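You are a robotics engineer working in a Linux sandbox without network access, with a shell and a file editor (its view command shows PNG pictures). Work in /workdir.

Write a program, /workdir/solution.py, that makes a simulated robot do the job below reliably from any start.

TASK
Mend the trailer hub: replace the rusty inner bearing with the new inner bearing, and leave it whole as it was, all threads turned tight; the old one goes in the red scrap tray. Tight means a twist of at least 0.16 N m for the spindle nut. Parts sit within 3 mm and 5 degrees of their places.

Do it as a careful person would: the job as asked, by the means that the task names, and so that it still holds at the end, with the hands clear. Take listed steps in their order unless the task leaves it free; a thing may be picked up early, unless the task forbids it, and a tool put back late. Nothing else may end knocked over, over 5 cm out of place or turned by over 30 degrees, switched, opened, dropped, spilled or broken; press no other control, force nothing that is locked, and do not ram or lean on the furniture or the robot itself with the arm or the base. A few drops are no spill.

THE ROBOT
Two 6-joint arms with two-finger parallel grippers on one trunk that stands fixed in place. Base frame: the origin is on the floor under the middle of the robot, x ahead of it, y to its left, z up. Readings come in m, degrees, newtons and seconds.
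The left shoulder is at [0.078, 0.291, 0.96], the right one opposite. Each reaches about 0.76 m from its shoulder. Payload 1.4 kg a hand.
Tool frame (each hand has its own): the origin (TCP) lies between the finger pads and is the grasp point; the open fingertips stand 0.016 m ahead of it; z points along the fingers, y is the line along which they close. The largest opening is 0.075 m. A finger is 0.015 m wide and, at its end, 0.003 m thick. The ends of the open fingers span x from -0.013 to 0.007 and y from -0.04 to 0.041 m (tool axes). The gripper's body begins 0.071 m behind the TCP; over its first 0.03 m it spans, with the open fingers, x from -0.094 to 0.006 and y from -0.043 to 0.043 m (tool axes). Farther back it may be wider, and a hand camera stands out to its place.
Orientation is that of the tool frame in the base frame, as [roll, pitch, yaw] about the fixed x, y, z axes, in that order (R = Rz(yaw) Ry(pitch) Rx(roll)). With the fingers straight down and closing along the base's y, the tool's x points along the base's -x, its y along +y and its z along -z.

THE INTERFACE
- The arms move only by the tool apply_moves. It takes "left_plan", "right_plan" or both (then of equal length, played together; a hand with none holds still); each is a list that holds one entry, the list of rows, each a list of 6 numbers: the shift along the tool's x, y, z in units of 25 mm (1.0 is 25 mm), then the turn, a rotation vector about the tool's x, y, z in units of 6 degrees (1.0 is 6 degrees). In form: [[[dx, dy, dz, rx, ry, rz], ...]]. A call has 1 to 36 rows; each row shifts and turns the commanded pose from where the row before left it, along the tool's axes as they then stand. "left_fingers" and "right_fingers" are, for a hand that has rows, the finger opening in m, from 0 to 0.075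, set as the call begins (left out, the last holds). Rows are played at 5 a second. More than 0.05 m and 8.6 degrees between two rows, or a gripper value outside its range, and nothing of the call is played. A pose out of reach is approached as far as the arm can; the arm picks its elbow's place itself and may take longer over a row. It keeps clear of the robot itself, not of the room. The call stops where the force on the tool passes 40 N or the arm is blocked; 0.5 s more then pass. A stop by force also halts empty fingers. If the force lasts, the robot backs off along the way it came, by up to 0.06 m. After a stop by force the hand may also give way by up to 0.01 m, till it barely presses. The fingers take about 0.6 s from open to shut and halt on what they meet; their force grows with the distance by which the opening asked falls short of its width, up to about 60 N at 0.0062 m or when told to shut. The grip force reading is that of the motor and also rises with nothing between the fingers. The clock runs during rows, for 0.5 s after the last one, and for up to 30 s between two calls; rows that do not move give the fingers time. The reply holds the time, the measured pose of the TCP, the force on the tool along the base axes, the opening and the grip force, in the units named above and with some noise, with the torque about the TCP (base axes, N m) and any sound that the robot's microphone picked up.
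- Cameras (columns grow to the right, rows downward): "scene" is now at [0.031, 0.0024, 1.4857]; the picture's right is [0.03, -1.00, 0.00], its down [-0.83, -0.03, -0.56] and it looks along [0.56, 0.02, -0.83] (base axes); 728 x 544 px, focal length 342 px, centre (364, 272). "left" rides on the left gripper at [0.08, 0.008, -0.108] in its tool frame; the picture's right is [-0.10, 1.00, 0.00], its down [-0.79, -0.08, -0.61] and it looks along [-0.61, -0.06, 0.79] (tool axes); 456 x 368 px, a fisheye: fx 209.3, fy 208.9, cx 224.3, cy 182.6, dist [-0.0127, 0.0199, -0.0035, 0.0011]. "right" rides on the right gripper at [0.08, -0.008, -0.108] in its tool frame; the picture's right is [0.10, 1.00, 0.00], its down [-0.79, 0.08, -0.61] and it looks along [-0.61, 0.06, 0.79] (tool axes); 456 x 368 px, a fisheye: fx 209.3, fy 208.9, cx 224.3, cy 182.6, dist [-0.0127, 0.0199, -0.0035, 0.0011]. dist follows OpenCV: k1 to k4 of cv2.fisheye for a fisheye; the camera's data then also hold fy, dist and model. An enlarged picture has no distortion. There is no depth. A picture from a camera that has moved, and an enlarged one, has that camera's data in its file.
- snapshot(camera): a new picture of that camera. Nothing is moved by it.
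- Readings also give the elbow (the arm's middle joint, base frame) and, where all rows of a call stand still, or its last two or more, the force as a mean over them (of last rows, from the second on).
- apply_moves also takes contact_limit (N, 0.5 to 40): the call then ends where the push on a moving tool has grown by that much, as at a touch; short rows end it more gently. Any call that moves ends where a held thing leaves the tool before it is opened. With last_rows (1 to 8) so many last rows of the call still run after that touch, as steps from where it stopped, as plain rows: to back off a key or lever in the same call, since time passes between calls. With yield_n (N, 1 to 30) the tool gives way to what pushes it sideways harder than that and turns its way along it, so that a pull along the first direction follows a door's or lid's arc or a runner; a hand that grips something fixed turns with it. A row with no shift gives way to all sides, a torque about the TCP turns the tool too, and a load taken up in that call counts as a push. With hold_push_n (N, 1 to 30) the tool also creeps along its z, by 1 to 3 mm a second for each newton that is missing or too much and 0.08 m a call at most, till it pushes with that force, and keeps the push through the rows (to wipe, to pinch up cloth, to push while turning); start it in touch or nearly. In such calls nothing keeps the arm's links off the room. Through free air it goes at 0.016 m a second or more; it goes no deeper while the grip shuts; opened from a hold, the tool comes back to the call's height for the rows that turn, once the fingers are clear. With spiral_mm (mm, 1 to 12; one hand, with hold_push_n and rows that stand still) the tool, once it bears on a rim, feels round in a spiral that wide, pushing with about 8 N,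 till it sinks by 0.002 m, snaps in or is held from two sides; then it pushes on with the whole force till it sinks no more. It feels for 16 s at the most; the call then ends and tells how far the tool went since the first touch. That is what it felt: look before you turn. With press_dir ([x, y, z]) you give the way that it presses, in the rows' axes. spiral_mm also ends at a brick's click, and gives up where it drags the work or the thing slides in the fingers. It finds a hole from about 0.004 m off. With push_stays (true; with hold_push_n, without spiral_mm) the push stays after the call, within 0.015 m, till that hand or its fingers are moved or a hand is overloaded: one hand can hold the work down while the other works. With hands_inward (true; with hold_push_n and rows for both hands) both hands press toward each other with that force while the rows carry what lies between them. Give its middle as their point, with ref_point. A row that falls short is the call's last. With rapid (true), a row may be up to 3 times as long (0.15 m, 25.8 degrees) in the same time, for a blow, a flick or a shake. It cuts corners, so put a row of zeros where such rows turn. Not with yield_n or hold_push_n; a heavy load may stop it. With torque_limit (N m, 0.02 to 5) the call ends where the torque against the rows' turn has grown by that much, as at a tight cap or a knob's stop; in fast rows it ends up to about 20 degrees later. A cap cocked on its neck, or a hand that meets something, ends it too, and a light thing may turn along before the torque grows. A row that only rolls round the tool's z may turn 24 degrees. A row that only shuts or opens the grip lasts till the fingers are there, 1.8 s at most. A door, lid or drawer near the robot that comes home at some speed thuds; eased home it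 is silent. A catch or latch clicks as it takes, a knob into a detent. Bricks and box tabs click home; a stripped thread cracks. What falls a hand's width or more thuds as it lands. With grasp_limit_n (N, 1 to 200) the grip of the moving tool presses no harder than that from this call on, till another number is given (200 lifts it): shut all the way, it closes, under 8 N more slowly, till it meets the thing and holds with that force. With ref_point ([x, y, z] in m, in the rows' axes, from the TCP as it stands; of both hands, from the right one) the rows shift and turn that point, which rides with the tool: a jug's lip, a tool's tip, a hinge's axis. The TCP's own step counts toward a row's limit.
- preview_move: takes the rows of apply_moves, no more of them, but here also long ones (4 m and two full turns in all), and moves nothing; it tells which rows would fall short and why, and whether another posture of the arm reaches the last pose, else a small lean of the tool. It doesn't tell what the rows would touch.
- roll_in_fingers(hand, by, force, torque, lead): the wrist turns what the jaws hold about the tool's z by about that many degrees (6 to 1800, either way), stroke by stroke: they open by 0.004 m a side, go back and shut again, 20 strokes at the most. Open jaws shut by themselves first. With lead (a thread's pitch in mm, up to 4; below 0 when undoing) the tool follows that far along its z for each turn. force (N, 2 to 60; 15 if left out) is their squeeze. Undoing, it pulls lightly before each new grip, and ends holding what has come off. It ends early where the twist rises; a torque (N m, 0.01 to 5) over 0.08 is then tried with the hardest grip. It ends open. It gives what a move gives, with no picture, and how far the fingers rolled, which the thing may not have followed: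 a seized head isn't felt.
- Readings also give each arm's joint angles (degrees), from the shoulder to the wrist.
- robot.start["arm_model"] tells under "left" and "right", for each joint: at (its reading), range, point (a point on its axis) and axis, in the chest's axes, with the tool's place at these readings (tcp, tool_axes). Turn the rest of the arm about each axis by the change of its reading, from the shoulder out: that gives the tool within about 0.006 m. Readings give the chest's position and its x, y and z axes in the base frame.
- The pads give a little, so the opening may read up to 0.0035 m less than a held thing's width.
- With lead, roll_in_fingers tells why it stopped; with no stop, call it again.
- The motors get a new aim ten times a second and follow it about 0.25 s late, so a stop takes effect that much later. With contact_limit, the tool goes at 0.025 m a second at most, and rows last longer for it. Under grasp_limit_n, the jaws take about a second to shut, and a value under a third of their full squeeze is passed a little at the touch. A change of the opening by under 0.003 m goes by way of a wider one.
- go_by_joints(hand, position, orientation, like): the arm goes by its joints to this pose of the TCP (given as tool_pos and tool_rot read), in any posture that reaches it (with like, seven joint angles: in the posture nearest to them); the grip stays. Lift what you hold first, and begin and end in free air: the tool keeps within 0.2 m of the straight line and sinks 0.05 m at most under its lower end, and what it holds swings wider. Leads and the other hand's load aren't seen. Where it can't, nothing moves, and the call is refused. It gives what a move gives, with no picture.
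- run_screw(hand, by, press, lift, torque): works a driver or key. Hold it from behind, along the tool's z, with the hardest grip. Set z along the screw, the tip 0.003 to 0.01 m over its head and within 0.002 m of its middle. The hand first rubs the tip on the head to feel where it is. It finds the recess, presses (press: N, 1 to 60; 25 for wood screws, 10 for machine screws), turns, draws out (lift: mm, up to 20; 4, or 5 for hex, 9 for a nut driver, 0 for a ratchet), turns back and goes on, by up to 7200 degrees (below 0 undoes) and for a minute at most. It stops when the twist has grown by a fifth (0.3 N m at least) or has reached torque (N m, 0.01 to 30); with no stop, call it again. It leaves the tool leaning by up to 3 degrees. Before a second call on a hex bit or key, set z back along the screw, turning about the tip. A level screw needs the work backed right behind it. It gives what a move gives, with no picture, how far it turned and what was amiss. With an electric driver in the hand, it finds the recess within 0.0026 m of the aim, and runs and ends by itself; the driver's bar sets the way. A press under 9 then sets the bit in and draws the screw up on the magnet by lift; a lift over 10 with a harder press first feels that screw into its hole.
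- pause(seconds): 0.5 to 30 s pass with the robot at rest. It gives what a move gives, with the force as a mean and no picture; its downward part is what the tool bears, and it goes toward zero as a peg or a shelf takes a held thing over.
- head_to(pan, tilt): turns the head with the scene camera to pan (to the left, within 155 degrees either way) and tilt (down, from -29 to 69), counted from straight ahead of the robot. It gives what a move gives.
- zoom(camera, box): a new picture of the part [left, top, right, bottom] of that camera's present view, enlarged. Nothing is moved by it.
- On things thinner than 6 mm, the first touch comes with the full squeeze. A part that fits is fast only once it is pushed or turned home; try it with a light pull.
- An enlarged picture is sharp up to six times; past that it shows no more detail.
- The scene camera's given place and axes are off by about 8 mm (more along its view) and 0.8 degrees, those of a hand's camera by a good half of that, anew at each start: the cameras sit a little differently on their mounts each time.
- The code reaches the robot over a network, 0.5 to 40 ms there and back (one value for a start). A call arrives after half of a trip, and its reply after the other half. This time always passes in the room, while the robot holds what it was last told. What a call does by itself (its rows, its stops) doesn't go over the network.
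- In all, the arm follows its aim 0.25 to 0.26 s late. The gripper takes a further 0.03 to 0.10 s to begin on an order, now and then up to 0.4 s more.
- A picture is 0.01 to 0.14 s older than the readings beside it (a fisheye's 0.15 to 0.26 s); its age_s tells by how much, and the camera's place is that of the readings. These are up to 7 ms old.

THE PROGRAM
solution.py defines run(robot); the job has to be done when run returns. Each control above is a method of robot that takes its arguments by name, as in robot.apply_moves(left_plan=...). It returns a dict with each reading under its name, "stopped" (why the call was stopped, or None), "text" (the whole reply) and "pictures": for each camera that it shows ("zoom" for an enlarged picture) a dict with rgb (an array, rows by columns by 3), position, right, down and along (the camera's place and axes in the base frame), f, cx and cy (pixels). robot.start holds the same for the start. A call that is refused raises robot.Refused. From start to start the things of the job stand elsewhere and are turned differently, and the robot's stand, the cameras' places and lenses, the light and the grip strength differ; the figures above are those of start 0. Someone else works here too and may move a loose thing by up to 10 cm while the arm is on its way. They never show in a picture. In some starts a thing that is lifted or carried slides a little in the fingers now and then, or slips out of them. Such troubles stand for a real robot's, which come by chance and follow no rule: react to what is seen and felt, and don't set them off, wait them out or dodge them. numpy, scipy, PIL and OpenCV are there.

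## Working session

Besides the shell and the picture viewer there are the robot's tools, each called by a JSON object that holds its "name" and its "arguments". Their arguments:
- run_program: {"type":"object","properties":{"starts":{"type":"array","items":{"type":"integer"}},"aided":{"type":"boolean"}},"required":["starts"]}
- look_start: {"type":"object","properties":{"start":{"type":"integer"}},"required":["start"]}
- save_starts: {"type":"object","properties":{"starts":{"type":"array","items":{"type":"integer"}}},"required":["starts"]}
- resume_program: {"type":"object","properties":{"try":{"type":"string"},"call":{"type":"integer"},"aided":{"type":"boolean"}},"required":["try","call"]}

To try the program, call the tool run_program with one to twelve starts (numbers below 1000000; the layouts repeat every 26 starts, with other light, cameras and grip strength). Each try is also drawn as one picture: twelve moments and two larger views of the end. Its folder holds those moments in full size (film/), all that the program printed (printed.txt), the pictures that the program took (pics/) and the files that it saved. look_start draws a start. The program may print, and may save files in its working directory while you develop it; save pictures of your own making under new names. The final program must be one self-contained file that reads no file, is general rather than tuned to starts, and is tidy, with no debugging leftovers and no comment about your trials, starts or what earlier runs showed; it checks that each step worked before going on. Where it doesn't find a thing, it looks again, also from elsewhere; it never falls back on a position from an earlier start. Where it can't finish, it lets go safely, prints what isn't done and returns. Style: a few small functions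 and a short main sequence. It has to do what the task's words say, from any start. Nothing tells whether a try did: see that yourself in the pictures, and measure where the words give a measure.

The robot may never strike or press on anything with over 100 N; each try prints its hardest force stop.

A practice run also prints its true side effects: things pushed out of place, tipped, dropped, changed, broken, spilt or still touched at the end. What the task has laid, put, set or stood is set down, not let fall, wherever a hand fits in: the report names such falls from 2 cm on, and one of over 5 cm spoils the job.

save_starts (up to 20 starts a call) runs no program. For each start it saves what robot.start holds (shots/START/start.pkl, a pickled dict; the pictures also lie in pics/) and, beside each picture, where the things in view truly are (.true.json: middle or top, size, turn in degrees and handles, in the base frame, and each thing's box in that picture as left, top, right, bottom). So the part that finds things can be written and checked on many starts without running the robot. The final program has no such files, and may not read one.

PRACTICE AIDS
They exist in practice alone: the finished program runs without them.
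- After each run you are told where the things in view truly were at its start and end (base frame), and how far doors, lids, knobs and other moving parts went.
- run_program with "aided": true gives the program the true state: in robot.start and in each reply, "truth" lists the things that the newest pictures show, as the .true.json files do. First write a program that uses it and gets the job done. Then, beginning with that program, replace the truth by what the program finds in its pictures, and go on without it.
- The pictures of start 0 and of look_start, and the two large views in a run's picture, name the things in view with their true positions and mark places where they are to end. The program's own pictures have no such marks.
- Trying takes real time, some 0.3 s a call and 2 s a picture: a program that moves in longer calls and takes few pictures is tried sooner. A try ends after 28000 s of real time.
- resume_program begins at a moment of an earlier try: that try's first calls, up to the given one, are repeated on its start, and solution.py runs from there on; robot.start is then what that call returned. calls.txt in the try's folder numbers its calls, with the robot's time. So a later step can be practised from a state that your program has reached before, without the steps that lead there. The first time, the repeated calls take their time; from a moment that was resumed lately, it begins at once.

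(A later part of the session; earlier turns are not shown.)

```bash
cd /workdir && cat runs/019_start6/log.txt | cut -c1-260
```

```text
 327.4       look  [-2.5  2.5 -0.3] [ 2.1  0.2 -5.2]
 327.4 {'stopped': None, 'text': "left hand would fall short: row 2 (row 2: the arm can't take that pose from this posture; short by 0.162 m and 0.0 degrees; no clear posture reaches the last pose from here)", 'left hand would fall short': "row 2 (row 2: the a
 329.2 #4 l 5r [ -2.1   1.1 107.1] yaw 0 tilt [0.4 0.1] lag [-2.1  1.1  1.1] F [-0.2  0.7  1.4] Tz 0.01 w 0.0733 0.2 
 329.2       see hub 0.61 [-1.6  0.2 77. ] yaw -0 tilt [-0.2  0. ] | look  [ 0.3  0.9 -0.2] [0.2 0.  0.2] | err [-0.6  0.2  1. ] y-90.0 t0 1.4s
 331.7 #7 l 2r [-0.7  1.1 86.9] yaw -0 tilt [-0.1 -0. ] lag [-1.1  2.   1. ] F [ 0.2 -0.8  1.3] Tz 0.0 w 0.0733 0.1 
 331.7       see hub 0.59 [-1.6  0.2 76.9] yaw 0 tilt [-0.3 -0.1] | look  [ 0.1  0.6 -0.1] [ 0.  -0.   0.1] | err [-0.6  0.2  0.9] y-90.0 t0 0.1s
 333.0 #10 l 3r [-1.8 -0.  75.9] yaw -0 tilt [ 0.  -0.1] lag [-1.3  1.8 -0.1] F [ 2.3 -0.6  0.7] Tz 0.0 w 0.0733 0.0 
 333.0       see hub 0.56 [-1.7  0.2 76.9] yaw -0 tilt [-0.3 -0. ] | look  [0.1 0.1 0.4] [ 0.  -0.  -0.1] | err [-0.7  0.2  0.9] y-90.0 t0 0.1s
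 334.8 #13 l 1r [-2.  0. 76.] yaw -0 tilt [ 0.  -0.2] lag [-1.5  1.8 -0.4] F [ 0.7 -0.5  0.9] Tz 0.0 w 0.0546 50.9 {'grasp_limit_n': 60}
 334.8       see hub 0.51 [-1.8 -0.1 77.4] yaw -0 tilt [-0.8  0.1] | look  [-0.1  0.3 -0.5] [0.  0.  0.1] | err [-0.8 -0.1  1.4] y-90.0 t0 0.2s
 336.7 #16 l 5r [-3.4 -0.5 84.5] yaw -0 tilt [ 0.8 -0.6] lag [-4.8  1.3 -5.2] F [-2.6  0.6 -6.9] Tz 0.02 w 0.0495 50.4 
 338.4 #17 l 6r [ -3.1   1.9 167.9] yaw 0 tilt [ 1.  -0.4] lag [-7.8  3.1 -9.2] F [ 0.1  0.1 -8. ] Tz 0.0 w 0.0495 51.0 
 338.4       see hub 0.58 [ -1.9  -0.9 161.6] yaw -0 tilt [ 1.1 -0.4] | look  [-1.1 -2.9 -1.7] [-0.2  0.3 -0.5] | err [0.1 0.1 1.6] y-89.0 t1 0.2s
 341.1 #20 l 9r [ -3.  159.1  67.7] yaw 0 tilt [0.3 0.4] lag [-10.8   2.2  -6.5] F [-0.7  0.2 -5.6] Tz 0.03 w 0.0495 51.3 
 341.1       see hub 0.59 [ -2.7 160.   69.2] yaw -0 tilt [-0.2  1.3] | look  [0.6 0.9 1.2] [-0.3 -0.3  0.3] | err [-0.7 -0.   1.2] y-89.0 t1 0.1s
 342.9    STOP stopped in row 5 (left hand): the force on the tool changed by as much as was asked; the commanded pose now lies on the row's line, as far along as th
 342.9 #23 l 5r [ -3.  159.9  53.4] yaw -0 tilt [-0.2  1.1] lag [0. 0. 0.] F [ 0.8 -0.3 -1.7] Tz -0.06 w 0.0495 51.3 {'contact_limit': 4}
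 342.9       see hub 0.63 [ -2.1 159.4  54.2] yaw 0 tilt [-0.2  0.9] | look  [ 0.8 -0.5  0.9] [-0.1 -0.2  0. ] | err [-0.1 -0.6  1.2] y-89.0 t1 0.2s
 344.2 #26 l 1r [ -1.1 159.   55.6] yaw 0 tilt [-0.3  0.9] lag [ 0.9 -0.4  1.4] F [-1.6  0.6 -1.3] Tz -0.02 w 0.0726 0.0 
 344.2       see hub 0.67 [ -2.  159.   53.5] yaw 1 tilt [-0.3  0.1] | look  [0.2 0.4 0. ] [-0.  -0.   0.1] | err [ 0.  -0.   0.5] y-89.0 t0 0.1s
 346.9 #29 l 10r [-1.7  0.  80.6] yaw -21 tilt [-0.1  0.5] lag [-0.8 -0.4  1.9] F [ 0.3 -0.7  1.5] Tz 0.02 w 0.0627 0.0 
 346.9       see rusty bea 0.48 [-0.4 -0.2 51.7] yaw -21 tilt [-0.2  0.1] | look  [1.8 0.1 0.7] [ 1.1 -1.   0.3] | err [ 0.6 -0.2  1.7] y-90.0 t0 0.1s
 348.1 #32 l 2r [ 0.2  1.3 62.5] yaw -21 tilt [ 0.1 -0.5] lag [-0.2  1.1  2.8] F [-0.8  0.4  0.9] Tz 0.0 w 0.0627 0.1 
 348.1       see rusty bea 0.48 [-1.5  0.2 50.7] yaw -21 tilt [-0.1 -0. ] | look  [-1.3 -0.2 -1.3] [ 0. -0.  0.] | err [-0.5  0.2  0.7] y-90.0 t0 0.1s
 349.4 #35 l 3r [-0.6 -0.4 50.9] yaw -21 tilt [ 0.1 -0.1] lag [0.8 0.5 3. ] F [1.3 0.  1.2] Tz 0.03 w 0.0627 0.0 
 349.4       see rusty bea 0.44 [-1.4  0.1 51. ] yaw -21 tilt [-0.  -0.1] | look  [0.3 0.6 0.5] [ 0.  0. -0.] | err [-0.4  0.1  1. ] y-90.0 t0 0.1s
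 350.5 #38 l 2r [-2.4  0.5 48.9] yaw -21 tilt [0.  0.1] lag [-0.   0.8  1.2] F [ 1.3 -1.  -1.2] Tz 0.0 w 0.0627 0.1 
 350.5       see rusty bea 0.44 [-1.1 -0.1 50.6] yaw -21 tilt [-0.3  0. ] | look  [-0.2  0.1 -1.2] [ 0.  -0.1  0.1] | err [-0.1 -0.1  0.6] y-90.0 t0 0.1s
 351.6 #41 l 2r [-0.8 -0.2 50.3] yaw -21 tilt [-0.3  0.2] lag [0.6 0.4 0.7] F [-0.5 -0.3 -1.3] Tz 0.01 w 0.0627 0.1 
 351.6       see rusty bea 0.45 [-1.1 -0.1 50.5] yaw -21 tilt [-0.1 -0. ] | look  [-0.   0.2 -0. ] [-0.   0.1  0. ] | err [-0.1 -0.1  0.5] y-90.0 t0 0.1s
 353.2 #44 l 1r [-1.1 -0.6 51.5] yaw -21 tilt [-0.  0.] lag [ 0.4 -0.2  2. ] F [-2.9  0.9 -0.6] Tz 0.0 w 0.0442 27.0 {'grasp_limit_n': 30}
 353.2       see rusty bea 0.36 [ 3.7 -1.4 49.4] yaw -21 tilt [-2.2  0.9] | look  [0.3 0.9 0.4] [-0.1 -0.   0.1] | err [ 4.7 -1.4 -0.6] y-89.0 t0 0.2s
 355.0 #47 l 5r [-0.7  0.5 61.8] yaw -21 tilt [-0.2  0.1] lag [-0.3  0.3 -0.1] F [ 0.1 -1.  -2.9] Tz -0.03 w 0.0442 27.6 
 356.5 #48 l 5r [ -0.2   0.  135.8] yaw -21 tilt [ 0.6 -0.2] lag [-0.5  0.3 -1.2] F [ 0.8  0.3 -3.3] Tz -0.05 w 0.0442 27.4 
 356.5       see rusty bea 0.71 [ -0.5   0.  134.1] yaw -21 tilt [ 0.7 -0.3] | look  [ 0.1  0.3 -0.6] [-0.1  0.1  0. ] | err [-0.5  0.   1.1] y-89.0 t1 0.2s
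 360.0 #51 l 13r [-107.  -288.2   54.8] yaw -52 tilt [-0.1  0. ] lag [-2.6  2.1  1.6] F [-1.5  3.2 -1. ] Tz 0.03 w 0.0442 27.1 
 360.0       see rusty bea 0.76 [-103.1 -285.7   51.9] yaw -52 tilt [-1.3  0.2] | look  [ 4.   2.3 -3.1] [-0.1 -1.1 -0.1] | err [-0.1  2.3  1.9] y-121.0 t2 0.1s
 361.9    STOP stopped in row 6 (left hand): the force on the tool changed by as much as was asked; the commanded pose now lies on the row's line, as far along as th
 361.9 #54 l 8r [-102.9 -285.2   32.8] yaw -52 tilt [-0.9 -0.4] lag [0. 0. 0.] F [-4.5  5.8  0.2] Tz 0.01 w 0.0442 26.7 {'contact_limit': 4}
 361.9       see rusty bea 0.82 [-103.1 -284.5   30.7] yaw -52 tilt [-1.1 -0.1] | look  [-0.1  0.7 -2.2] [-0.3 -0.2 -0.2] | err [-0.1  2.5 -1.3] y-121.0 t1 0.1s
 363.1 #57 l 1r [-101.3 -287.6   32.6] yaw -53 tilt [-1.8  0.7] lag [ 1.8 -3.   1.8] F [ 0.1 -0.1  0.7] Tz 0.01 w 0.0631 0.1 
 363.1       see rusty bea 0.08 [-100.8 -289.1   32.7] yaw -52 tilt [-1.2  0.2] | look  [ 0.6 -0.6  1.1] [ 0.1 -0.1  0.1] | err [ 2.2 -2.1 10.7] y-121.0 t0 0.1s
 365.4 #60 l 11r [ -46.8 -161.9  153.5] yaw -40 tilt [-0.8  0.7] lag [ -1.   -6.9 107.2] F [-2.2  1.4  0. ] Tz -0.01 w 0.0631 0.0 
 365.4       see new beari 0.88 [ -45.  -158.    18.8] yaw -39 tilt [ 0.  -0.2] | look  [-3.4 -1.2  0.1] [-0.4  1.  -0.3] | err [-1.   0.   0.8] y50.0 t0 0.2s
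 366.7 #63 l 3r [ -46.9 -158.2  120.7] yaw -40 tilt [0.5 0. ] lag [ -2.9  -7.1 103.9] F [ 3.7 -2.3  0.8] Tz -0.01 w 0.0631 0.1 
 366.7       see new beari 0.89 [ -44.5 -157.9   18.8] yaw -39 tilt [-0.  0.] | look  [ 0.  -2.9  2.4] [-0.4  0.3 -0.4] | err [-0.5  0.1  0.8] y50.0 t0 0.1s
 368.1 #66 l 3r [ -43.5 -159.   110.9] yaw -39 tilt [ 0.2 -0.1] lag [ -2.   -8.1 104.1] F [ 1.6 -1.5 -0.5] Tz 0.02 w 0.0631 0.0 
 368.1       see new beari 0.89 [ -44.4 -157.8   19.1] yaw -39 tilt [-0. -0.] | look  [0.1 0.4 0.4] [-0.   0.1 -0. ] | err [-0.4  0.2  1.1] y50.0 t0 0.1s
 369.2 #69 l 2r [ -44.4 -157.4  110.1] yaw -39 tilt [0.  0.1] lag [ -2.   -7.8 103. ] F [ 2.8 -3.   0.4] Tz 0.02 w 0.0631 0.1 
 369.2       see new beari 0.89 [ -44.3 -158.1   18.7] yaw -39 tilt [ 0.1 -0.1] | look  [ 0.3 -0.  -0.3] [0.1 0.  0.1] | err [-0.3 -0.1  0.7] y50.0 t0 0.1s
 370.3 #72 l 2r [ -43.9 -158.6  110.7] yaw -39 tilt [-0.1  0.1] lag [ -1.6  -8.3 104. ] F [ 4.3 -3.1  0.3] Tz 0.01 w 0.0631 0.0 
 370.3       see new beari 0.89 [ -44.4 -157.9   19.2] yaw -39 tilt [-0. -0.] | look  [0.5 0.5 1. ] [-0.  -0.1  0.1] | err [-0.4  0.1  1.2] y50.0 t0 0.1s
 371.4 #75 l 2r [ -44.9 -158.3  109.9] yaw -39 tilt [-0.1 -0.1] lag [ -2.1  -8.6 102.8] F [ 3.6 -2.3 -0.9] Tz 0.0 w 0.0631 0.0 
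 371.4       see new beari 0.89 [ -44.4 -158.    19.1] yaw -39 tilt [ 0.  -0.1] | look  [ 0.7  0.9 -0.9] [0.  0.1 0.1] | err [-0.4  0.   1.1] y50.0 t0 0.1s
 374.4 #78 l 1r [ -43.6 -157.4  110.5] yaw -39 tilt [-0.2 -0.1] lag [ -1.4  -8.6 104.2] F [ 0.9 -1.2  1.2] Tz -0.01 w 0.0 8.2 {'grasp_limit_n': 30}
 375.5 #79 l 1r [ -43.6 -156.8  109.3] yaw -39 tilt [-0.1 -0.3] lag [ -1.4  -8.  103.1] F [ 2.6 -2.1  0.3] Tz -0.03 w 0.0631 0.1 
 376.4 #80 l 2r [ -43.5 -157.9  122.3] yaw -39 tilt [-0.4 -0. ] lag [ -0.5  -7.9 105.2] F [-1.7  1.5 -0.8] Tz 0.01 w 0.0631 0.2 
 376.4       see new beari 0.88 [ -45.2 -157.3   17.5] yaw -39 tilt [ 0.1 -0.2] | look  [-0.5  0.8 -0.8] [ 0.1 -0.   0.1] | err [-1.2  0.7 -0.5] y50.0 t0 0.1s
 377.8 #83 l 3r [ -47.1 -156.8  109.6] yaw -39 tilt [ 0.4 -0.1] lag [ -2.4  -7.4 104.1] F [ 3.2 -1.8 -0.3] Tz -0.02 w 0.0631 0.0 
 377.8       see new beari 0.89 [ -44.3 -158.    18.9] yaw -39 tilt [ 0.1 -0.1] | look  [ 0.5 -0.7  0.8] [-0.1 -0.  -0. ] | err [-0.3 -0.   0.9] y50.0 t0 0.1s
 378.9 #86 l 2r [ -43.3 -159.4  111.9] yaw -40 tilt [-0.2  0.3] lag [ -1.4  -8.8 105. ] F [-2.7  2.7 -0.2] Tz 0.0 w 0.0631 0.0 
 378.9       see new beari 0.88 [ -44.5 -157.9   19.1] yaw -39 tilt [ 0.  -0.1] | look  [-0.4 -0.1  1.1] [ 0.  -0.1  0. ] | err [-0.5  0.1  1.1] y50.0 t0 0.1s
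 380.0 #89 l 2r [ -44.5 -157.9  112.6] yaw -39 tilt [-0.2  0.2] lag [ -1.3  -8.8 105.5] F [ 0.  -0.2  0. ] Tz -0.01 w 0.0631 0.1 
 380.0       see new beari 0.89 [ -45.  -157.5   17.8] yaw -39 tilt [ 0.2 -0.2] | look  [-0.6 -0.3 -1.6] [ 0.1  0.2 -0.1] | err [-1.   0.5 -0.2] y50.0 t0 0.1s
 381.2 #92 l 2r [ -44.8 -157.5  110.7] yaw -39 tilt [ 0.1 -0. ] lag [ -1.1  -8.8 104.9] F [ 2.2 -0.9 -0.5] Tz 0.03 w 0.0631 0.2 
 381.2       see new beari 0.89 [ -44.3 -157.9   18.9] yaw -39 tilt [-0.1  0. ] | look  [-0.1 -0.7  0.7] [-0.1 -0.2 -0. ] | err [-0.3  0.1  0.9] y50.0 t0 0.1s
 384.1 #95 l 1r [ -44.9 -158.3  112.2] yaw -39 tilt [0.  0.1] lag [ -1.1  -8.9 105.7] F [-1.3  1.4  0.4] Tz 0.05 w 0.0 27.6 {'grasp_limit_n': 30}
 385.2 #96 l 1r [ -45.5 -157.5  111.6] yaw -39 tilt [ 0.1 -0. ] lag [ -1.7  -8.1 105.1] F [-0.3  1.7 -0.9] Tz -0.01 w 0.0629 0.0 
 386.2 #97 l 2r [ -44.1 -158.5  122.9] yaw -39 tilt [0.  0.1] lag [ -1.6  -8.8 106. ] F [-3.2  2.5 -0.6] Tz 0.01 w 0.0629 0.0 
 386.2       see new beari 0.88 [ -44.5 -157.8   18.5] yaw -39 tilt [ 0. -0.] | look  [-0.3 -0.1  0.2] [-0.  -0.  -0.1] | err [-0.5  0.2  0.5] y50.0 t0 0.1s
 387.5 #100 l 3r [ -44.8 -156.9  110.6] yaw -39 tilt [ 0.2 -0.3] lag [ -1.9  -7.9 104.1] F [ 2.9 -1.8  0.1] Tz 0.03 w 0.0629 0.1 
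 387.5       see new beari 0.89 [ -44.4 -158.    19. ] yaw -39 tilt [ 0.  -0.1] | look  [ 0.3 -0.5 -0.2] [0.  0.2 0. ] | err [-0.4 -0.   1. ] y50.0 t0 0.1s
 388.8 #103 l 2r [ -43.1 -158.3  112.5] yaw -39 tilt [-0.2  0.3] lag [ -0.7  -8.2 105.5] F [-5.3  4.3 -0.9] Tz 0.01 w 0.0629 0.1 
 388.8       see new beari 0.89 [ -44.6 -157.7   18.1] yaw -39 tilt [ 0.1 -0.1] | look  [-0.7  0.9 -1.4] [ 0.2 -0.1  0. ] | err [-0.6  0.3  0.1] y50.0 t0 0.1s
 390.1 #106 l 2r [ -44.7 -157.7  111.8] yaw -39 tilt [-0.3  0. ] lag [ -0.7  -8.1 105.7] F [-5.6  5.6 -1.6] Tz 0.01 w 0.0629 0.0 
 390.1       see new beari 0.89 [ -45.1 -157.5   18. ] yaw -39 tilt [ 0.1 -0.1] | look  [0.5 0.4 0.9] [-0.1  0.   0. ] | err [-1.1  0.5 -0. ] y50.0 t0 0.1s
 391.3 #109 l 2r [ -45.  -158.2  111.7] yaw -39 tilt [ 0.1 -0.2] lag [ -0.6  -8.8 105.7] F [-2.6  1.8 -1.2] Tz 0.0 w 0.0629 0.1 
 391.3       see new beari 0.89 [ -44.3 -158.1   18.7] yaw -39 tilt [ 0.  -0.1] | look  [1.6 0.4 1.3] [-0.1 -0.1  0.1] | err [-0.3 -0.1  0.7] y50.0 t0 0.0s
 394.0 #112 l 1r [ -44.  -157.2  111.4] yaw -39 tilt [ 0.2 -0.3] lag [ -1.3  -8.2 104.2] F [ 5.9 -5.5 -0.6] Tz -0.02 w 0.0 34.3 {'grasp_limit_n': 30}
 395.1 #113 l 1r [ -43.1 -157.1  113. ] yaw -39 tilt [ 0.2 -0.2] lag [ -0.4  -8.1 105.8] F [-1.8  1.9  0.4] Tz -0.02 w 0.0627 0.1 
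 395.1 TROUBLE no grip on the new bearing
```

```bash
cd /workdir && cat src/a_vision.py src/b_locate.py
```

```text
"""Replace the inner bearing of the trailer hub.

Places are in the job frame: its origin is on the spindle's axis at the top of the board, its axes
run along the board's edges (x away from the robot, y to the left, z up). A pose is (position, rotation).
"""
import cv2
import numpy as np
from scipy.spatial.transform import Rotation

UP = np.array([0., 0., 1.])
LEVEL = np.eye(3)


# ---------------------------------------------------------------- geometry

def vec(*values):
    return np.array(values, float)


def rot(turn):
    return Rotation.from_rotvec(turn).as_matrix()


def rotvec(R):
    return Rotation.from_matrix(R).as_rotvec()


def about_z(degrees):
    return rot(UP * np.radians(degrees))


def heading(direction):
    return np.degrees(np.arctan2(direction[1], direction[0]))


def angle(a, b):
    return np.degrees(np.arccos(np.clip(a @ b / np.linalg.norm(a) / np.linalg.norm(b), -1, 1)))


def wrap(degrees, period):
    return (degrees + period / 2) % period - period / 2


def compose(a, b):
    return a[0] + a[1] @ b[0], a[1] @ b[1]


def inverse(pose):
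    return -pose[0] @ pose[1], pose[1].T


def nudged(pose, change):
    return pose[0] + change[:3], rot(change[3:]) @ pose[1]


def grid(*axes):
    return np.stack(np.meshgrid(*axes, indexing='ij'), -1).reshape(-1, len(axes))


def span(reach, step):
    n = int(np.ceil(reach / step))
    return step * np.arange(-n, n + 1)


def ring(radius, z, middle=(0, 0), n=60):
    """Edge elements (pairs of close points) of a level circle."""
    a = np.linspace(0, 2 * np.pi, n, endpoint=False)[:, None] + [0, .01]
    return np.stack([middle[0] + radius * np.cos(a), middle[1] + radius * np.sin(a), z + 0 * a], -1)


def line(a, b, n):
    """Edge elements of a straight edge."""
    t = (np.arange(n)[:, None] + [.5, .51]) / n
    return a + t[..., None] * (b - a)


# ---------------------------------------------------------------- pictures

class View:
    """A picture with its camera's pose."""

    def __init__(self, data, pose):
        self.data, self.pose, self.fields = data, pose, {}
        logs = np.log(data['rgb'].astype(np.float32) + 6)
        self.colour = np.dstack([logs[..., 0] - logs[..., 1], logs[..., 2] - logs[..., 1], logs[..., 1]])

    def pixels(self, points, pose=None):
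        position, axes = pose or self.pose
        x, y, z = np.moveaxis((points - position) @ axes, -1, 0)
        d = self.data
        if d.get('model') == 'fisheye':
            r = np.maximum(np.hypot(x, y), 1e-9)
            a = np.arctan2(r, z)
            scale = a * np.polyval([*d['dist'][::-1], 1], a * a) / r
        else:
            scale = 1 / np.maximum(z, 1e-3)
        return np.stack([d['cx'] + d['f'] * scale * x, d['cy'] + d.get('fy', d['f']) * scale * y], -1)

    def rays(self, pixels):
        """Lines of sight through pixels of an undistorted picture."""
        flat = (pixels - vec(self.data['cx'], self.data['cy'])) / self.data['f']
        return np.c_[flat, np.ones(len(flat))] @ self.pose[1].T

    def on_level(self, pixels, z):
        rays = self.rays(pixels)
        return self.pose[0] + rays * (z - self.pose[0][2]) / rays[:, 2:]

    def pixel_size(self, point):
        return np.linalg.norm(point - self.pose[0]) / self.data['f']

    def edges(self, elements):
        """Pixel and unit normal of each edge element."""
        ends = self.pixels(elements)
        along = ends[..., 1, :] - ends[..., 0, :]
        along /= np.linalg.norm(along, axis=-1, keepdims=True) + 1e-12
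        return ends[..., 0, :], along[..., ::-1] * [1, -1]

    def contrast(self):
        return cv2.GaussianBlur(self.colour, (0, 0), 1.1) * np.float32([1.5, 1.5, 1])

    def edge_field(self, blur):
        """Direction of the picture's edges as doubled-angle vectors, nearly unit long on any clear edge."""
        if not self.fields:
            gx, gy = (cv2.Sobel(self.contrast(), -1, *order) / 8 for order in ((1, 0), (0, 1)))
            xx, yy, xy = (gx * gx).sum(2), (gy * gy).sum(2), (gx * gy).sum(2)
            self.fields[0] = np.dstack([xx - yy, 2 * xy]) / (xx + yy + .025 ** 2)[..., None]
        if blur not in self.fields:
            self.fields[blur] = cv2.GaussianBlur(self.fields[0], (0, 0), blur)
        return self.fields[blur]

    def match(self, elements, blur=0):
        """How well the picture shows these edges, from about 0 to 1."""
        at, n = self.edges(elements)
        field = sample(self.edge_field(blur), at)
        return (field[..., 0] * (n[..., 0] ** 2 - n[..., 1] ** 2) + field[..., 1] * 2 * n[..., 0] * n[..., 1]).mean(-1)


def sample(image, pixels):
    flat = (pixels.reshape(-1, 1, 2) - .5).astype(np.float32)
    parts = [cv2.remap(image, flat[i:i + 30000], None, cv2.INTER_LINEAR) for i in range(0, len(flat), 30000)]
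    return np.concatenate(parts).reshape(pixels.shape[:-1] + image.shape[2:])


def peak_offsets(strength, rank, offsets):
    """Per row, the offset at which rank is greatest, refined on the top of strength."""
    rows, best = np.arange(len(rank)), np.clip(rank.argmax(1), 1, len(offsets) - 2)
    a, b, c = (strength[rows, best + k] for k in (-1, 0, 1))
    return offsets[best] + (offsets[1] - offsets[0]) * np.clip((a - c) / np.minimum(2 * (a - 2 * b + c), -1e-9), -1, 1)


def adjust(misses, change, spread, reach):
    """The small change that makes misses(change), in pixels, least; outliers fade and spread is the prior."""
    for i in range(6):
        miss = misses(change)
        slope = np.array([(misses(change + 1e-5 * e) - miss) / 1e-5 for e in np.eye(len(change))])
        weight = 1 / (1 + (miss / max(.4, reach / 3 / (1 + i))) ** 2)
        change = change - np.linalg.solve((slope * weight) @ slope.T + np.diag(1 / spread ** 2),
                                          (slope * weight) @ miss + change / spread ** 2)
    return change


def fit(view, elements, pose, spread, reaches=(4, 2)):
    """Refine the pose of a thing with these edges."""
    change = np.zeros(6)
    for reach in reaches:
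        at, n = view.edges(placed(elements, nudged(pose, change)))
        offsets = span(reach + 1, .5)
        across = sample(view.contrast(), at[:, None] + offsets[:, None] * n[:, None])
        strength = np.linalg.norm(across[:, 2:] - across[:, :-2], axis=2)
        tops = np.pad((strength[:, 1:-1] >= strength[:, 2:]) & (strength[:, 1:-1] > strength[:, :-2]), [(0, 0), (1, 1)])
        rank = tops * (strength > .012) * np.sqrt(strength) / (1 + (offsets[1:-1] / reach) ** 2)
        found = (at + peak_offsets(strength, rank, offsets[1:-1])[:, None] * n)[rank.max(1) > 0]
        points, n = elements[rank.max(1) > 0, 0], n[rank.max(1) > 0]
        change = adjust(lambda c: ((view.pixels(placed(points, nudged(pose, c))) - found) * n).sum(1),
                        change, spread, reach)
    return nudged(pose, change)


def placed(points, pose):
    return pose[0] + points @ pose[1].T


# ---------------------------------------------------------------- where the camera is

WOOD, BLUE, GREEN, WHITE, RED = range(5)
PLATE_HALF, PLATE_TOP = .075, .0145
BOARD_MIDDLE, BOARD_HALF, TABLE = vec(-.035, 0), vec(.165, .4), -.009
BENCH_HEIGHT, TRAY_FLOOR, TRAY_RIM = .75, .004, .025
# Middle, half sizes, foot, top, fillet, colour inside and outside, spacing of the probes.
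LANDMARKS = [(vec(0, 0), vec(PLATE_HALF, PLATE_HALF), 0, PLATE_TOP, .0022, BLUE, WOOD, .003),
             (vec(-.0643, 0), vec(.0069, .0352), PLATE_TOP, PLATE_TOP, 0, WHITE, BLUE, .002),
             (BOARD_MIDDLE, BOARD_HALF, TABLE, 0, .0015, WOOD, GREEN, .008)]


def colour_classes(view):
    """Masks of the job's colours, judged against the wood so that light and colour cast drop out."""
    colour = cv2.GaussianBlur(view.colour, (0, 0), .6)
    red, blue, light = np.moveaxis(colour, -1, 0)
    woody = (red > .02) & (red < .4) & (blue < -.2) & (light > 4.1)
    red, blue, light = np.moveaxis(colour - (np.median(colour[woody], 0) if woody.any() else 0), -1, 0)
    return np.dstack([(abs(red) < .13) & (abs(blue) < .2) & (light > -1),
                      (red < -.35) & (blue > .65),
                      (red < -.28) & (blue < .5) & (light > -1.4),
                      (red > -.3) & (red < 0) & (blue > .15) & (light > -.2),
                      (red > .6) & (blue > .15)]).astype(np.float32)


def outline(middle, half, foot, top, fillet, step, eye):
    """Edge elements round a rounded slab as seen from eye, and which of them lie on its foot."""
    elements, low = [], []
    for turn in (0, 90, 180, 270):
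        out, along = about_z(turn)[:, 0], about_z(turn)[:, 1]
        reach, length = half @ abs(out[:2]), half @ abs(along[:2]) - fillet - step / 2
        centre = vec(*middle, 0) + out * (reach - fillet)
        facing = (eye - centre) @ out > fillet and foot < top
        centre[2] = foot + fillet if facing else top - fillet
        bulge = np.cross(along, centre - eye)
        centre += fillet * bulge / np.linalg.norm(bulge) * np.sign(bulge @ out)
        elements.append(line(centre - along * length, centre + along * length, int(2 * length / step)))
        low += [facing] * len(elements[-1])
    return np.vstack(elements), np.array(low)


def landmark_points(view, classes, reach):
    """Points of the landmarks' outlines, with the pixels at which the picture shows them and their normals."""
    image = cv2.GaussianBlur(view.data['rgb'].astype(np.float32), (0, 0), .6)
    offsets, found = span(reach + 4, .5), []
    k = np.arange(8, len(offsets) - 8)
    for *slab, inner, outer, step in LANDMARKS:
        elements, low = outline(*slab, step, view.pose[0])
        at, n = view.edges(elements)
        n = -n
        probes = at[:, None] + offsets[:, None] * n[:, None]
        inside, outside, across = sample(classes[..., inner], probes), sample(classes[..., outer], probes), sample(image, probes)
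        step_colour = across[:, k + 4] - across[:, k - 4]
        strength = ((across[:, k + 1] - across[:, k - 1]) * step_colour).sum(2) / (np.linalg.norm(step_colour, axis=2) + 1e-6)
        rank = strength * (sum(inside[:, k - j] for j in range(3, 8)) > 3) * (sum(outside[:, k + j] for j in range(3, 8)) > 3)
        sight = elements[:, 0] - view.pose[0]
        good = (rank.max(1) > 4) & (sight @ view.pose[1][:, 2] > .2 * np.linalg.norm(sight, axis=1))
        trust = np.where(low & (inner == BLUE), .2, 1)[:, None]
        pixels = at + peak_offsets(strength, rank, offsets[k])[:, None] * n
        found.append((elements[good, 0], pixels[good], (n * trust)[good]))
    return found


def locate(view, spread, reaches):
    """Correct the view's pose by the outlines of board, blue plate and label; returns how many points fit."""
    classes, guess, change = colour_classes(view), view.pose, np.zeros(6)
    for reach in reaches:
        points, pixels, normals = (np.vstack(column) for column in zip(*landmark_points(view, classes, reach)))

        def misses(c):
            return ((view.pixels(points, nudged(guess, c)) - pixels) * normals).sum(1)

        change = adjust(misses, change, spread, reach)
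        view.pose = nudged(guess, change)
    return (abs(misses(change)) < .7).sum()


def from_above(view, xs, ys, z):
    """The picture's colour classes laid out on a level grid."""
    return sample(colour_classes(view), view.pixels(grid(xs, ys, [z]))).reshape(len(xs), len(ys), -1)


def find_board(view):
    """Where the job frame's origin roughly is, in the frame that the view's pose is given in."""
    step = .005
    xs, ys = np.arange(.05, 1, step), np.arange(-.7, .9, step)
    spots = grid(span(.24, step), span(.44, step)).reshape(len(span(.24, step)), -1, 2)
    board = (abs(spots - BOARD_MIDDLE) < BOARD_HALF).all(2)
    plate = (abs(spots) < PLATE_HALF).all(2)
    pattern = np.dstack([1. * board - plate - ~board, 4. * plate, 1. * ~board - board]).astype(np.float32)
    score = cv2.matchTemplate(from_above(view, xs, ys, BENCH_HEIGHT)[..., :3].copy(), pattern, cv2.TM_CCORR)
    i, j = np.unravel_index(score.argmax(), score.shape)
    return vec(xs[i + len(spots) // 2], ys[j + spots.shape[1] // 2], BENCH_HEIGHT)


def find_tray(view):
    """The middle of the scrap tray, or None unless about all of it shows."""
    step = .002
    xs, ys = np.arange(-.32, .25, step), np.arange(-.55, .5, step)
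    red = (from_above(view, xs, ys, TRAY_RIM / 2)[..., RED] > .5).astype(np.uint8)
    contours = cv2.findContours(cv2.morphologyEx(red, cv2.MORPH_CLOSE, np.ones((3, 3))), cv2.RETR_EXTERNAL, cv2.CHAIN_APPROX_NONE)[0]
    if not contours:
        return None
    (j, i), size, _ = cv2.minAreaRect(max(contours, key=cv2.contourArea))
    if min(size) * step < .09 or max(size) * step < .12:
        return None
    return vec(xs[0] + i * step, ys[0] + j * step, TRAY_FLOOR)
```

```bash
cd /workdir && cat src/c_parts.py src/d_arm.py
```

```text
# ---------------------------------------------------------------- the parts

class Part:
    """A part, described from the middle of its top face; pose is where that was last seen."""

    def __init__(self, name, width, height, seat, depth, edges, symmetry=None, radius=None, squeeze=30):
        self.name, self.width, self.height, self.seat = name, width, height, seat
        self.depth = depth  # of the fingertips below the top face, when held
        self.edges, self.symmetry, self.squeeze = np.vstack(edges), symmetry, squeeze
        self.radius = radius or width / 2
        self.pose = (UP * seat, LEVEL)


def turned(edges, degrees):
    return [edges @ about_z(a).T for a in degrees]


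def make_parts():
    cone = [ring(.0194, 0), ring(.0144, 0)]
    washer = [ring(.019, -.0006), ring(.0101, -.0006)]
    flat = np.vstack([line(vec(-.006, .015, 0), vec(.006, .015, 0), 7), line(vec(.0173, 0, -.002), vec(.0173, 0, -.011), 5)])
    return dict(
        cap=Part('dust cap', .055, .053, .12, .022, [ring(.0256, 0, n=90)]),
        lock=Part('nut lock', .027, .012, .116, .0095, [ring(.0129, 0)]),
        nut=Part('spindle nut', .03, .013, .104, .0095, [ring(.0097, 0), *turned(flat, range(0, 360, 60))], 60, .0175),
        outer=Part('outer bearing and washer', .041, .023, .09, .0105, washer),
        hub=Part('hub', .055, .053, .076, .011, [ring(.0215, 0), ring(.066, -.019),
                                                 *turned(ring(.0045, .013, (.051, 0), 12), range(45, 360, 90))], 90, .066, 60),
        old=Part('rusty bearing', .045, .018, .05, .016, cone),
        new=Part('new bearing', .045, .018, .05, .0175, cone))


def best_change(view, edges, pose, changes, blur):
    """Of many changes of a pose, the one that the picture bears out best."""
    scores = []
    for some in np.array_split(changes, len(changes) // 2000 + 1):
        turns = rot(some[:, 3:]) @ pose[1]
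        scores.append(view.match((pose[0] + some[:, :3])[:, None, None] + np.einsum('kij,nej->knei', turns, edges), blur))
    return nudged(pose, changes[np.concatenate(scores).argmax()])


def seek(view, part, pose, reach, lean=0, spin=0):
    """Search round a pose for the part, by reach along each axis, lean degrees about its y and spin about its z."""
    pixel = view.pixel_size(pose[0])
    step = max(.001, 2 * pixel)
    for fineness in (1, 3):
        turn = np.radians(4 / fineness)
        changes = grid(*(span(r, step / fineness) for r in reach), [0], span(np.radians(lean), turn), span(np.radians(spin), turn))
        changes = np.c_[changes[:, :3] @ pose[1].T, changes[:, 3:] @ pose[1].T]
        pose = best_change(view, part.edges[::3 - fineness // 2], pose, changes, max(1, round(.7 * step / fineness / pixel)))
        reach, lean, spin = vec(step, step, step), min(lean, 4), min(spin, 4)
    pose = fit(view, part.edges, pose, vec(.005, .005, .003, .03, .03, .05 if part.symmetry else 1e-4))
    return pose, view.match(placed(part.edges, pose))


# ---------------------------------------------------------------- the arm

CORNER = vec(.0065, 0, .016)  # the lowest point of leaning fingers, in the tool frame
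AHEAD = .0035  # a held part's axis lies this far beyond that corner
SPINDLE_TOP = .112
STILL = [0.] * 6


class Trouble(Exception):
    """Something that a step cannot put right by itself."""


class Lost(Trouble):
    """The held part has left the fingers."""


def tool_axes(lean):
    """Fingers down, leaning away from the hand camera."""
    return rot(vec(0, -np.radians(lean), 0)) @ np.diag([-1., 1, -1])


def grasp(depth, lean):
    """Pose of a held part in the tool frame."""
    axes = tool_axes(lean)
    return inverse((vec(-AHEAD, 0, -depth) - axes @ CORNER, axes))


def raised(pose, by):
    return pose[0] + UP * by, pose[1]


def at_height(pose, z):
    return raised(pose, z - pose[0][2])


def camera_pose(data):
    return vec(*data['position']), Rotation.from_matrix(np.array([data['right'], data['down'], data['along']]).T).as_matrix()


def rows_between(a, b, step, turn=8):
    spin = rotvec(a[1].T @ b[1])
    n = int(max(1, np.ceil(np.linalg.norm(b[0] - a[0]) / step), np.ceil(np.degrees(np.linalg.norm(spin)) / turn)))
    return [[*(b[0] - a[0]) @ a[1] @ rot(spin * i / n) / n / .025, *np.degrees(spin) / n / 6] for i in range(n)]


class Arm:
    """One arm. Its goals are poses of what it holds, or is about to hold; its camera corrects its readings."""

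    def __init__(self, robot, side):
        self.robot, self.side = robot, side
        self.note(robot.start)
        self.command = self.read
        self.eye = compose(inverse(self.read), camera_pose(robot.start['pictures'][side]))
        self.offset, self.skew = np.zeros(3), LEVEL
        self.hold, self.part = grasp(0, 0), None

    def note(self, reply):
        self.reply, self.width = reply, reply[self.side + '_width']
        self.read = (vec(*reply[self.side + '_tool_pos']),
                     Rotation.from_euler('xyz', reply[self.side + '_tool_rot'], degrees=True).as_matrix())

    @property
    def tool(self):
        return self.read[0] + self.offset, self.skew @ self.read[1]

    @property
    def pose(self):
        return compose(self.tool, self.hold)

    def order_for(self, pose):
        """The command that brings the held part to a pose, allowing for how the tool now trails its command."""
        position, axes = compose(pose, inverse(self.hold))
        trail = np.clip(self.command[0] - self.read[0], -.012, .012)
        twist = np.clip(rotvec(self.command[1] @ self.read[1].T), -.05, .05)
        return position - self.offset + trail, rot(twist) @ self.skew.T @ axes

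    def rows_through(self, orders, step):
        return [row for a, b in zip([self.command, *orders], orders) for row in rows_between(a, b, step)]

    def play(self, rows, fingers=None, **limits):
        """Play rows from the present command; returns why the call was stopped, if it was."""
        if fingers is not None:
            limits[self.side + '_fingers'] = fingers
        stopped = None
        for first in range(0, len(rows), 36):
            self.note(self.robot.apply_moves(**{self.side + '_plan': [rows[first:first + 36]]}, **limits))
            stopped = self.reply['stopped']
            if stopped:
                self.command = self.read
                break
        if self.part and (self.width < self.part.width - .007 or 'left the tool' in (stopped or '')):
            raise Lost(f'the {self.part.name} slipped from the fingers')
        if stopped and not {'contact_limit', 'torque_limit'} & set(limits):
            raise Trouble(stopped)
        return stopped

    def follow(self, orders, step=.03, rest=1, **how):
        rows = self.rows_through(orders, step) + [STILL] * rest
        self.command = orders[-1]
        return self.play(rows, **how)

    def go(self, *poses, **how):
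        return self.follow([self.order_for(pose) for pose in poses], **how)

    def fingers(self, opening, **how):
        self.play([STILL], fingers=opening, **how)

    def look(self, first=False):
        """Take a picture, and correct the readings by where it shows the camera to be."""
        self.view = View(self.robot.snapshot(camera=self.side)['pictures'][self.side], compose(self.tool, self.eye))
        spread, reaches = ((.02, .1), (40, 20, 10, 5, 2)) if first else ((.003, .012), (12, 5, 2))
        if locate(self.view, np.repeat(spread, 3), reaches) < 40:
            self.view.pose = compose(self.tool, self.eye)
            return False
        position, axes = compose(self.view.pose, inverse(self.eye))
        self.offset, self.skew = position - self.read[0], axes @ self.read[1].T
        return True

    def close_up(self, point, radius):
        """An enlarged picture of what lies within radius of a point."""
        pose = compose(self.tool, self.eye)
        limit = vec(*self.view.colour.shape[1::-1])
        half = np.clip(self.view.data['f'] * radius / np.linalg.norm(point - pose[0]), 38, 150)
        middle = np.clip(self.view.pixels(point, pose), half, limit - half)
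        box = [int(v) for v in (*(middle - half), *(middle + half))]
        return View(self.robot.zoom(camera=self.side, box=box)['pictures']['zoom'], pose)

    def fingertip_ray(self, tip):
        """The line of sight, in the tool frame, to the foremost point of a finger."""
        view = self.close_up(placed(tip, self.tool), .01)
        light = cv2.GaussianBlur(view.data['rgb'].max(2), (0, 0), 1)
        labels = cv2.connectedComponents((light < np.percentile(light, [3, 60]).mean() + 5).astype(np.uint8))[1]
        finger = np.bincount(labels[-3], labels[-3] > 0).argmax()
        rays = view.rays(np.argwhere(labels == finger)[:, ::-1] + .5) @ self.tool[1]
        points = rays * (tip[0] - self.eye[0][0]) / rays[:, :1]
        front = points[:, 2].max()
        ray = vec(points[0, 0], points[points[:, 2] > front - .0004, 1].mean(), front)
        return ray / np.linalg.norm(ray)

    def calibrate(self):
        """Find how the camera sits on the hand, from the open fingertips seen against bare wood."""
        tips = np.array([CORNER + vec(0, side * (self.width / 2 + .0019), 0) for side in (-1, 1)])
        rays = np.array([self.fingertip_ray(tip) for tip in tips])

        def misses(change):
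            sights = tips - self.eye[0] - change[:3]
            return 2000 * (rays @ rot(change[3:]).T - sights / np.linalg.norm(sights, axis=1)[:, None]).ravel()

        change = adjust(misses, np.zeros(6), np.repeat([.005, .006], 3), 1e4)
        if np.linalg.norm(change[:3]) > .02 or abs(misses(change)).max() > 5:
            return False
        self.eye = nudged(self.eye, change)
        return self.look(first=True)
```

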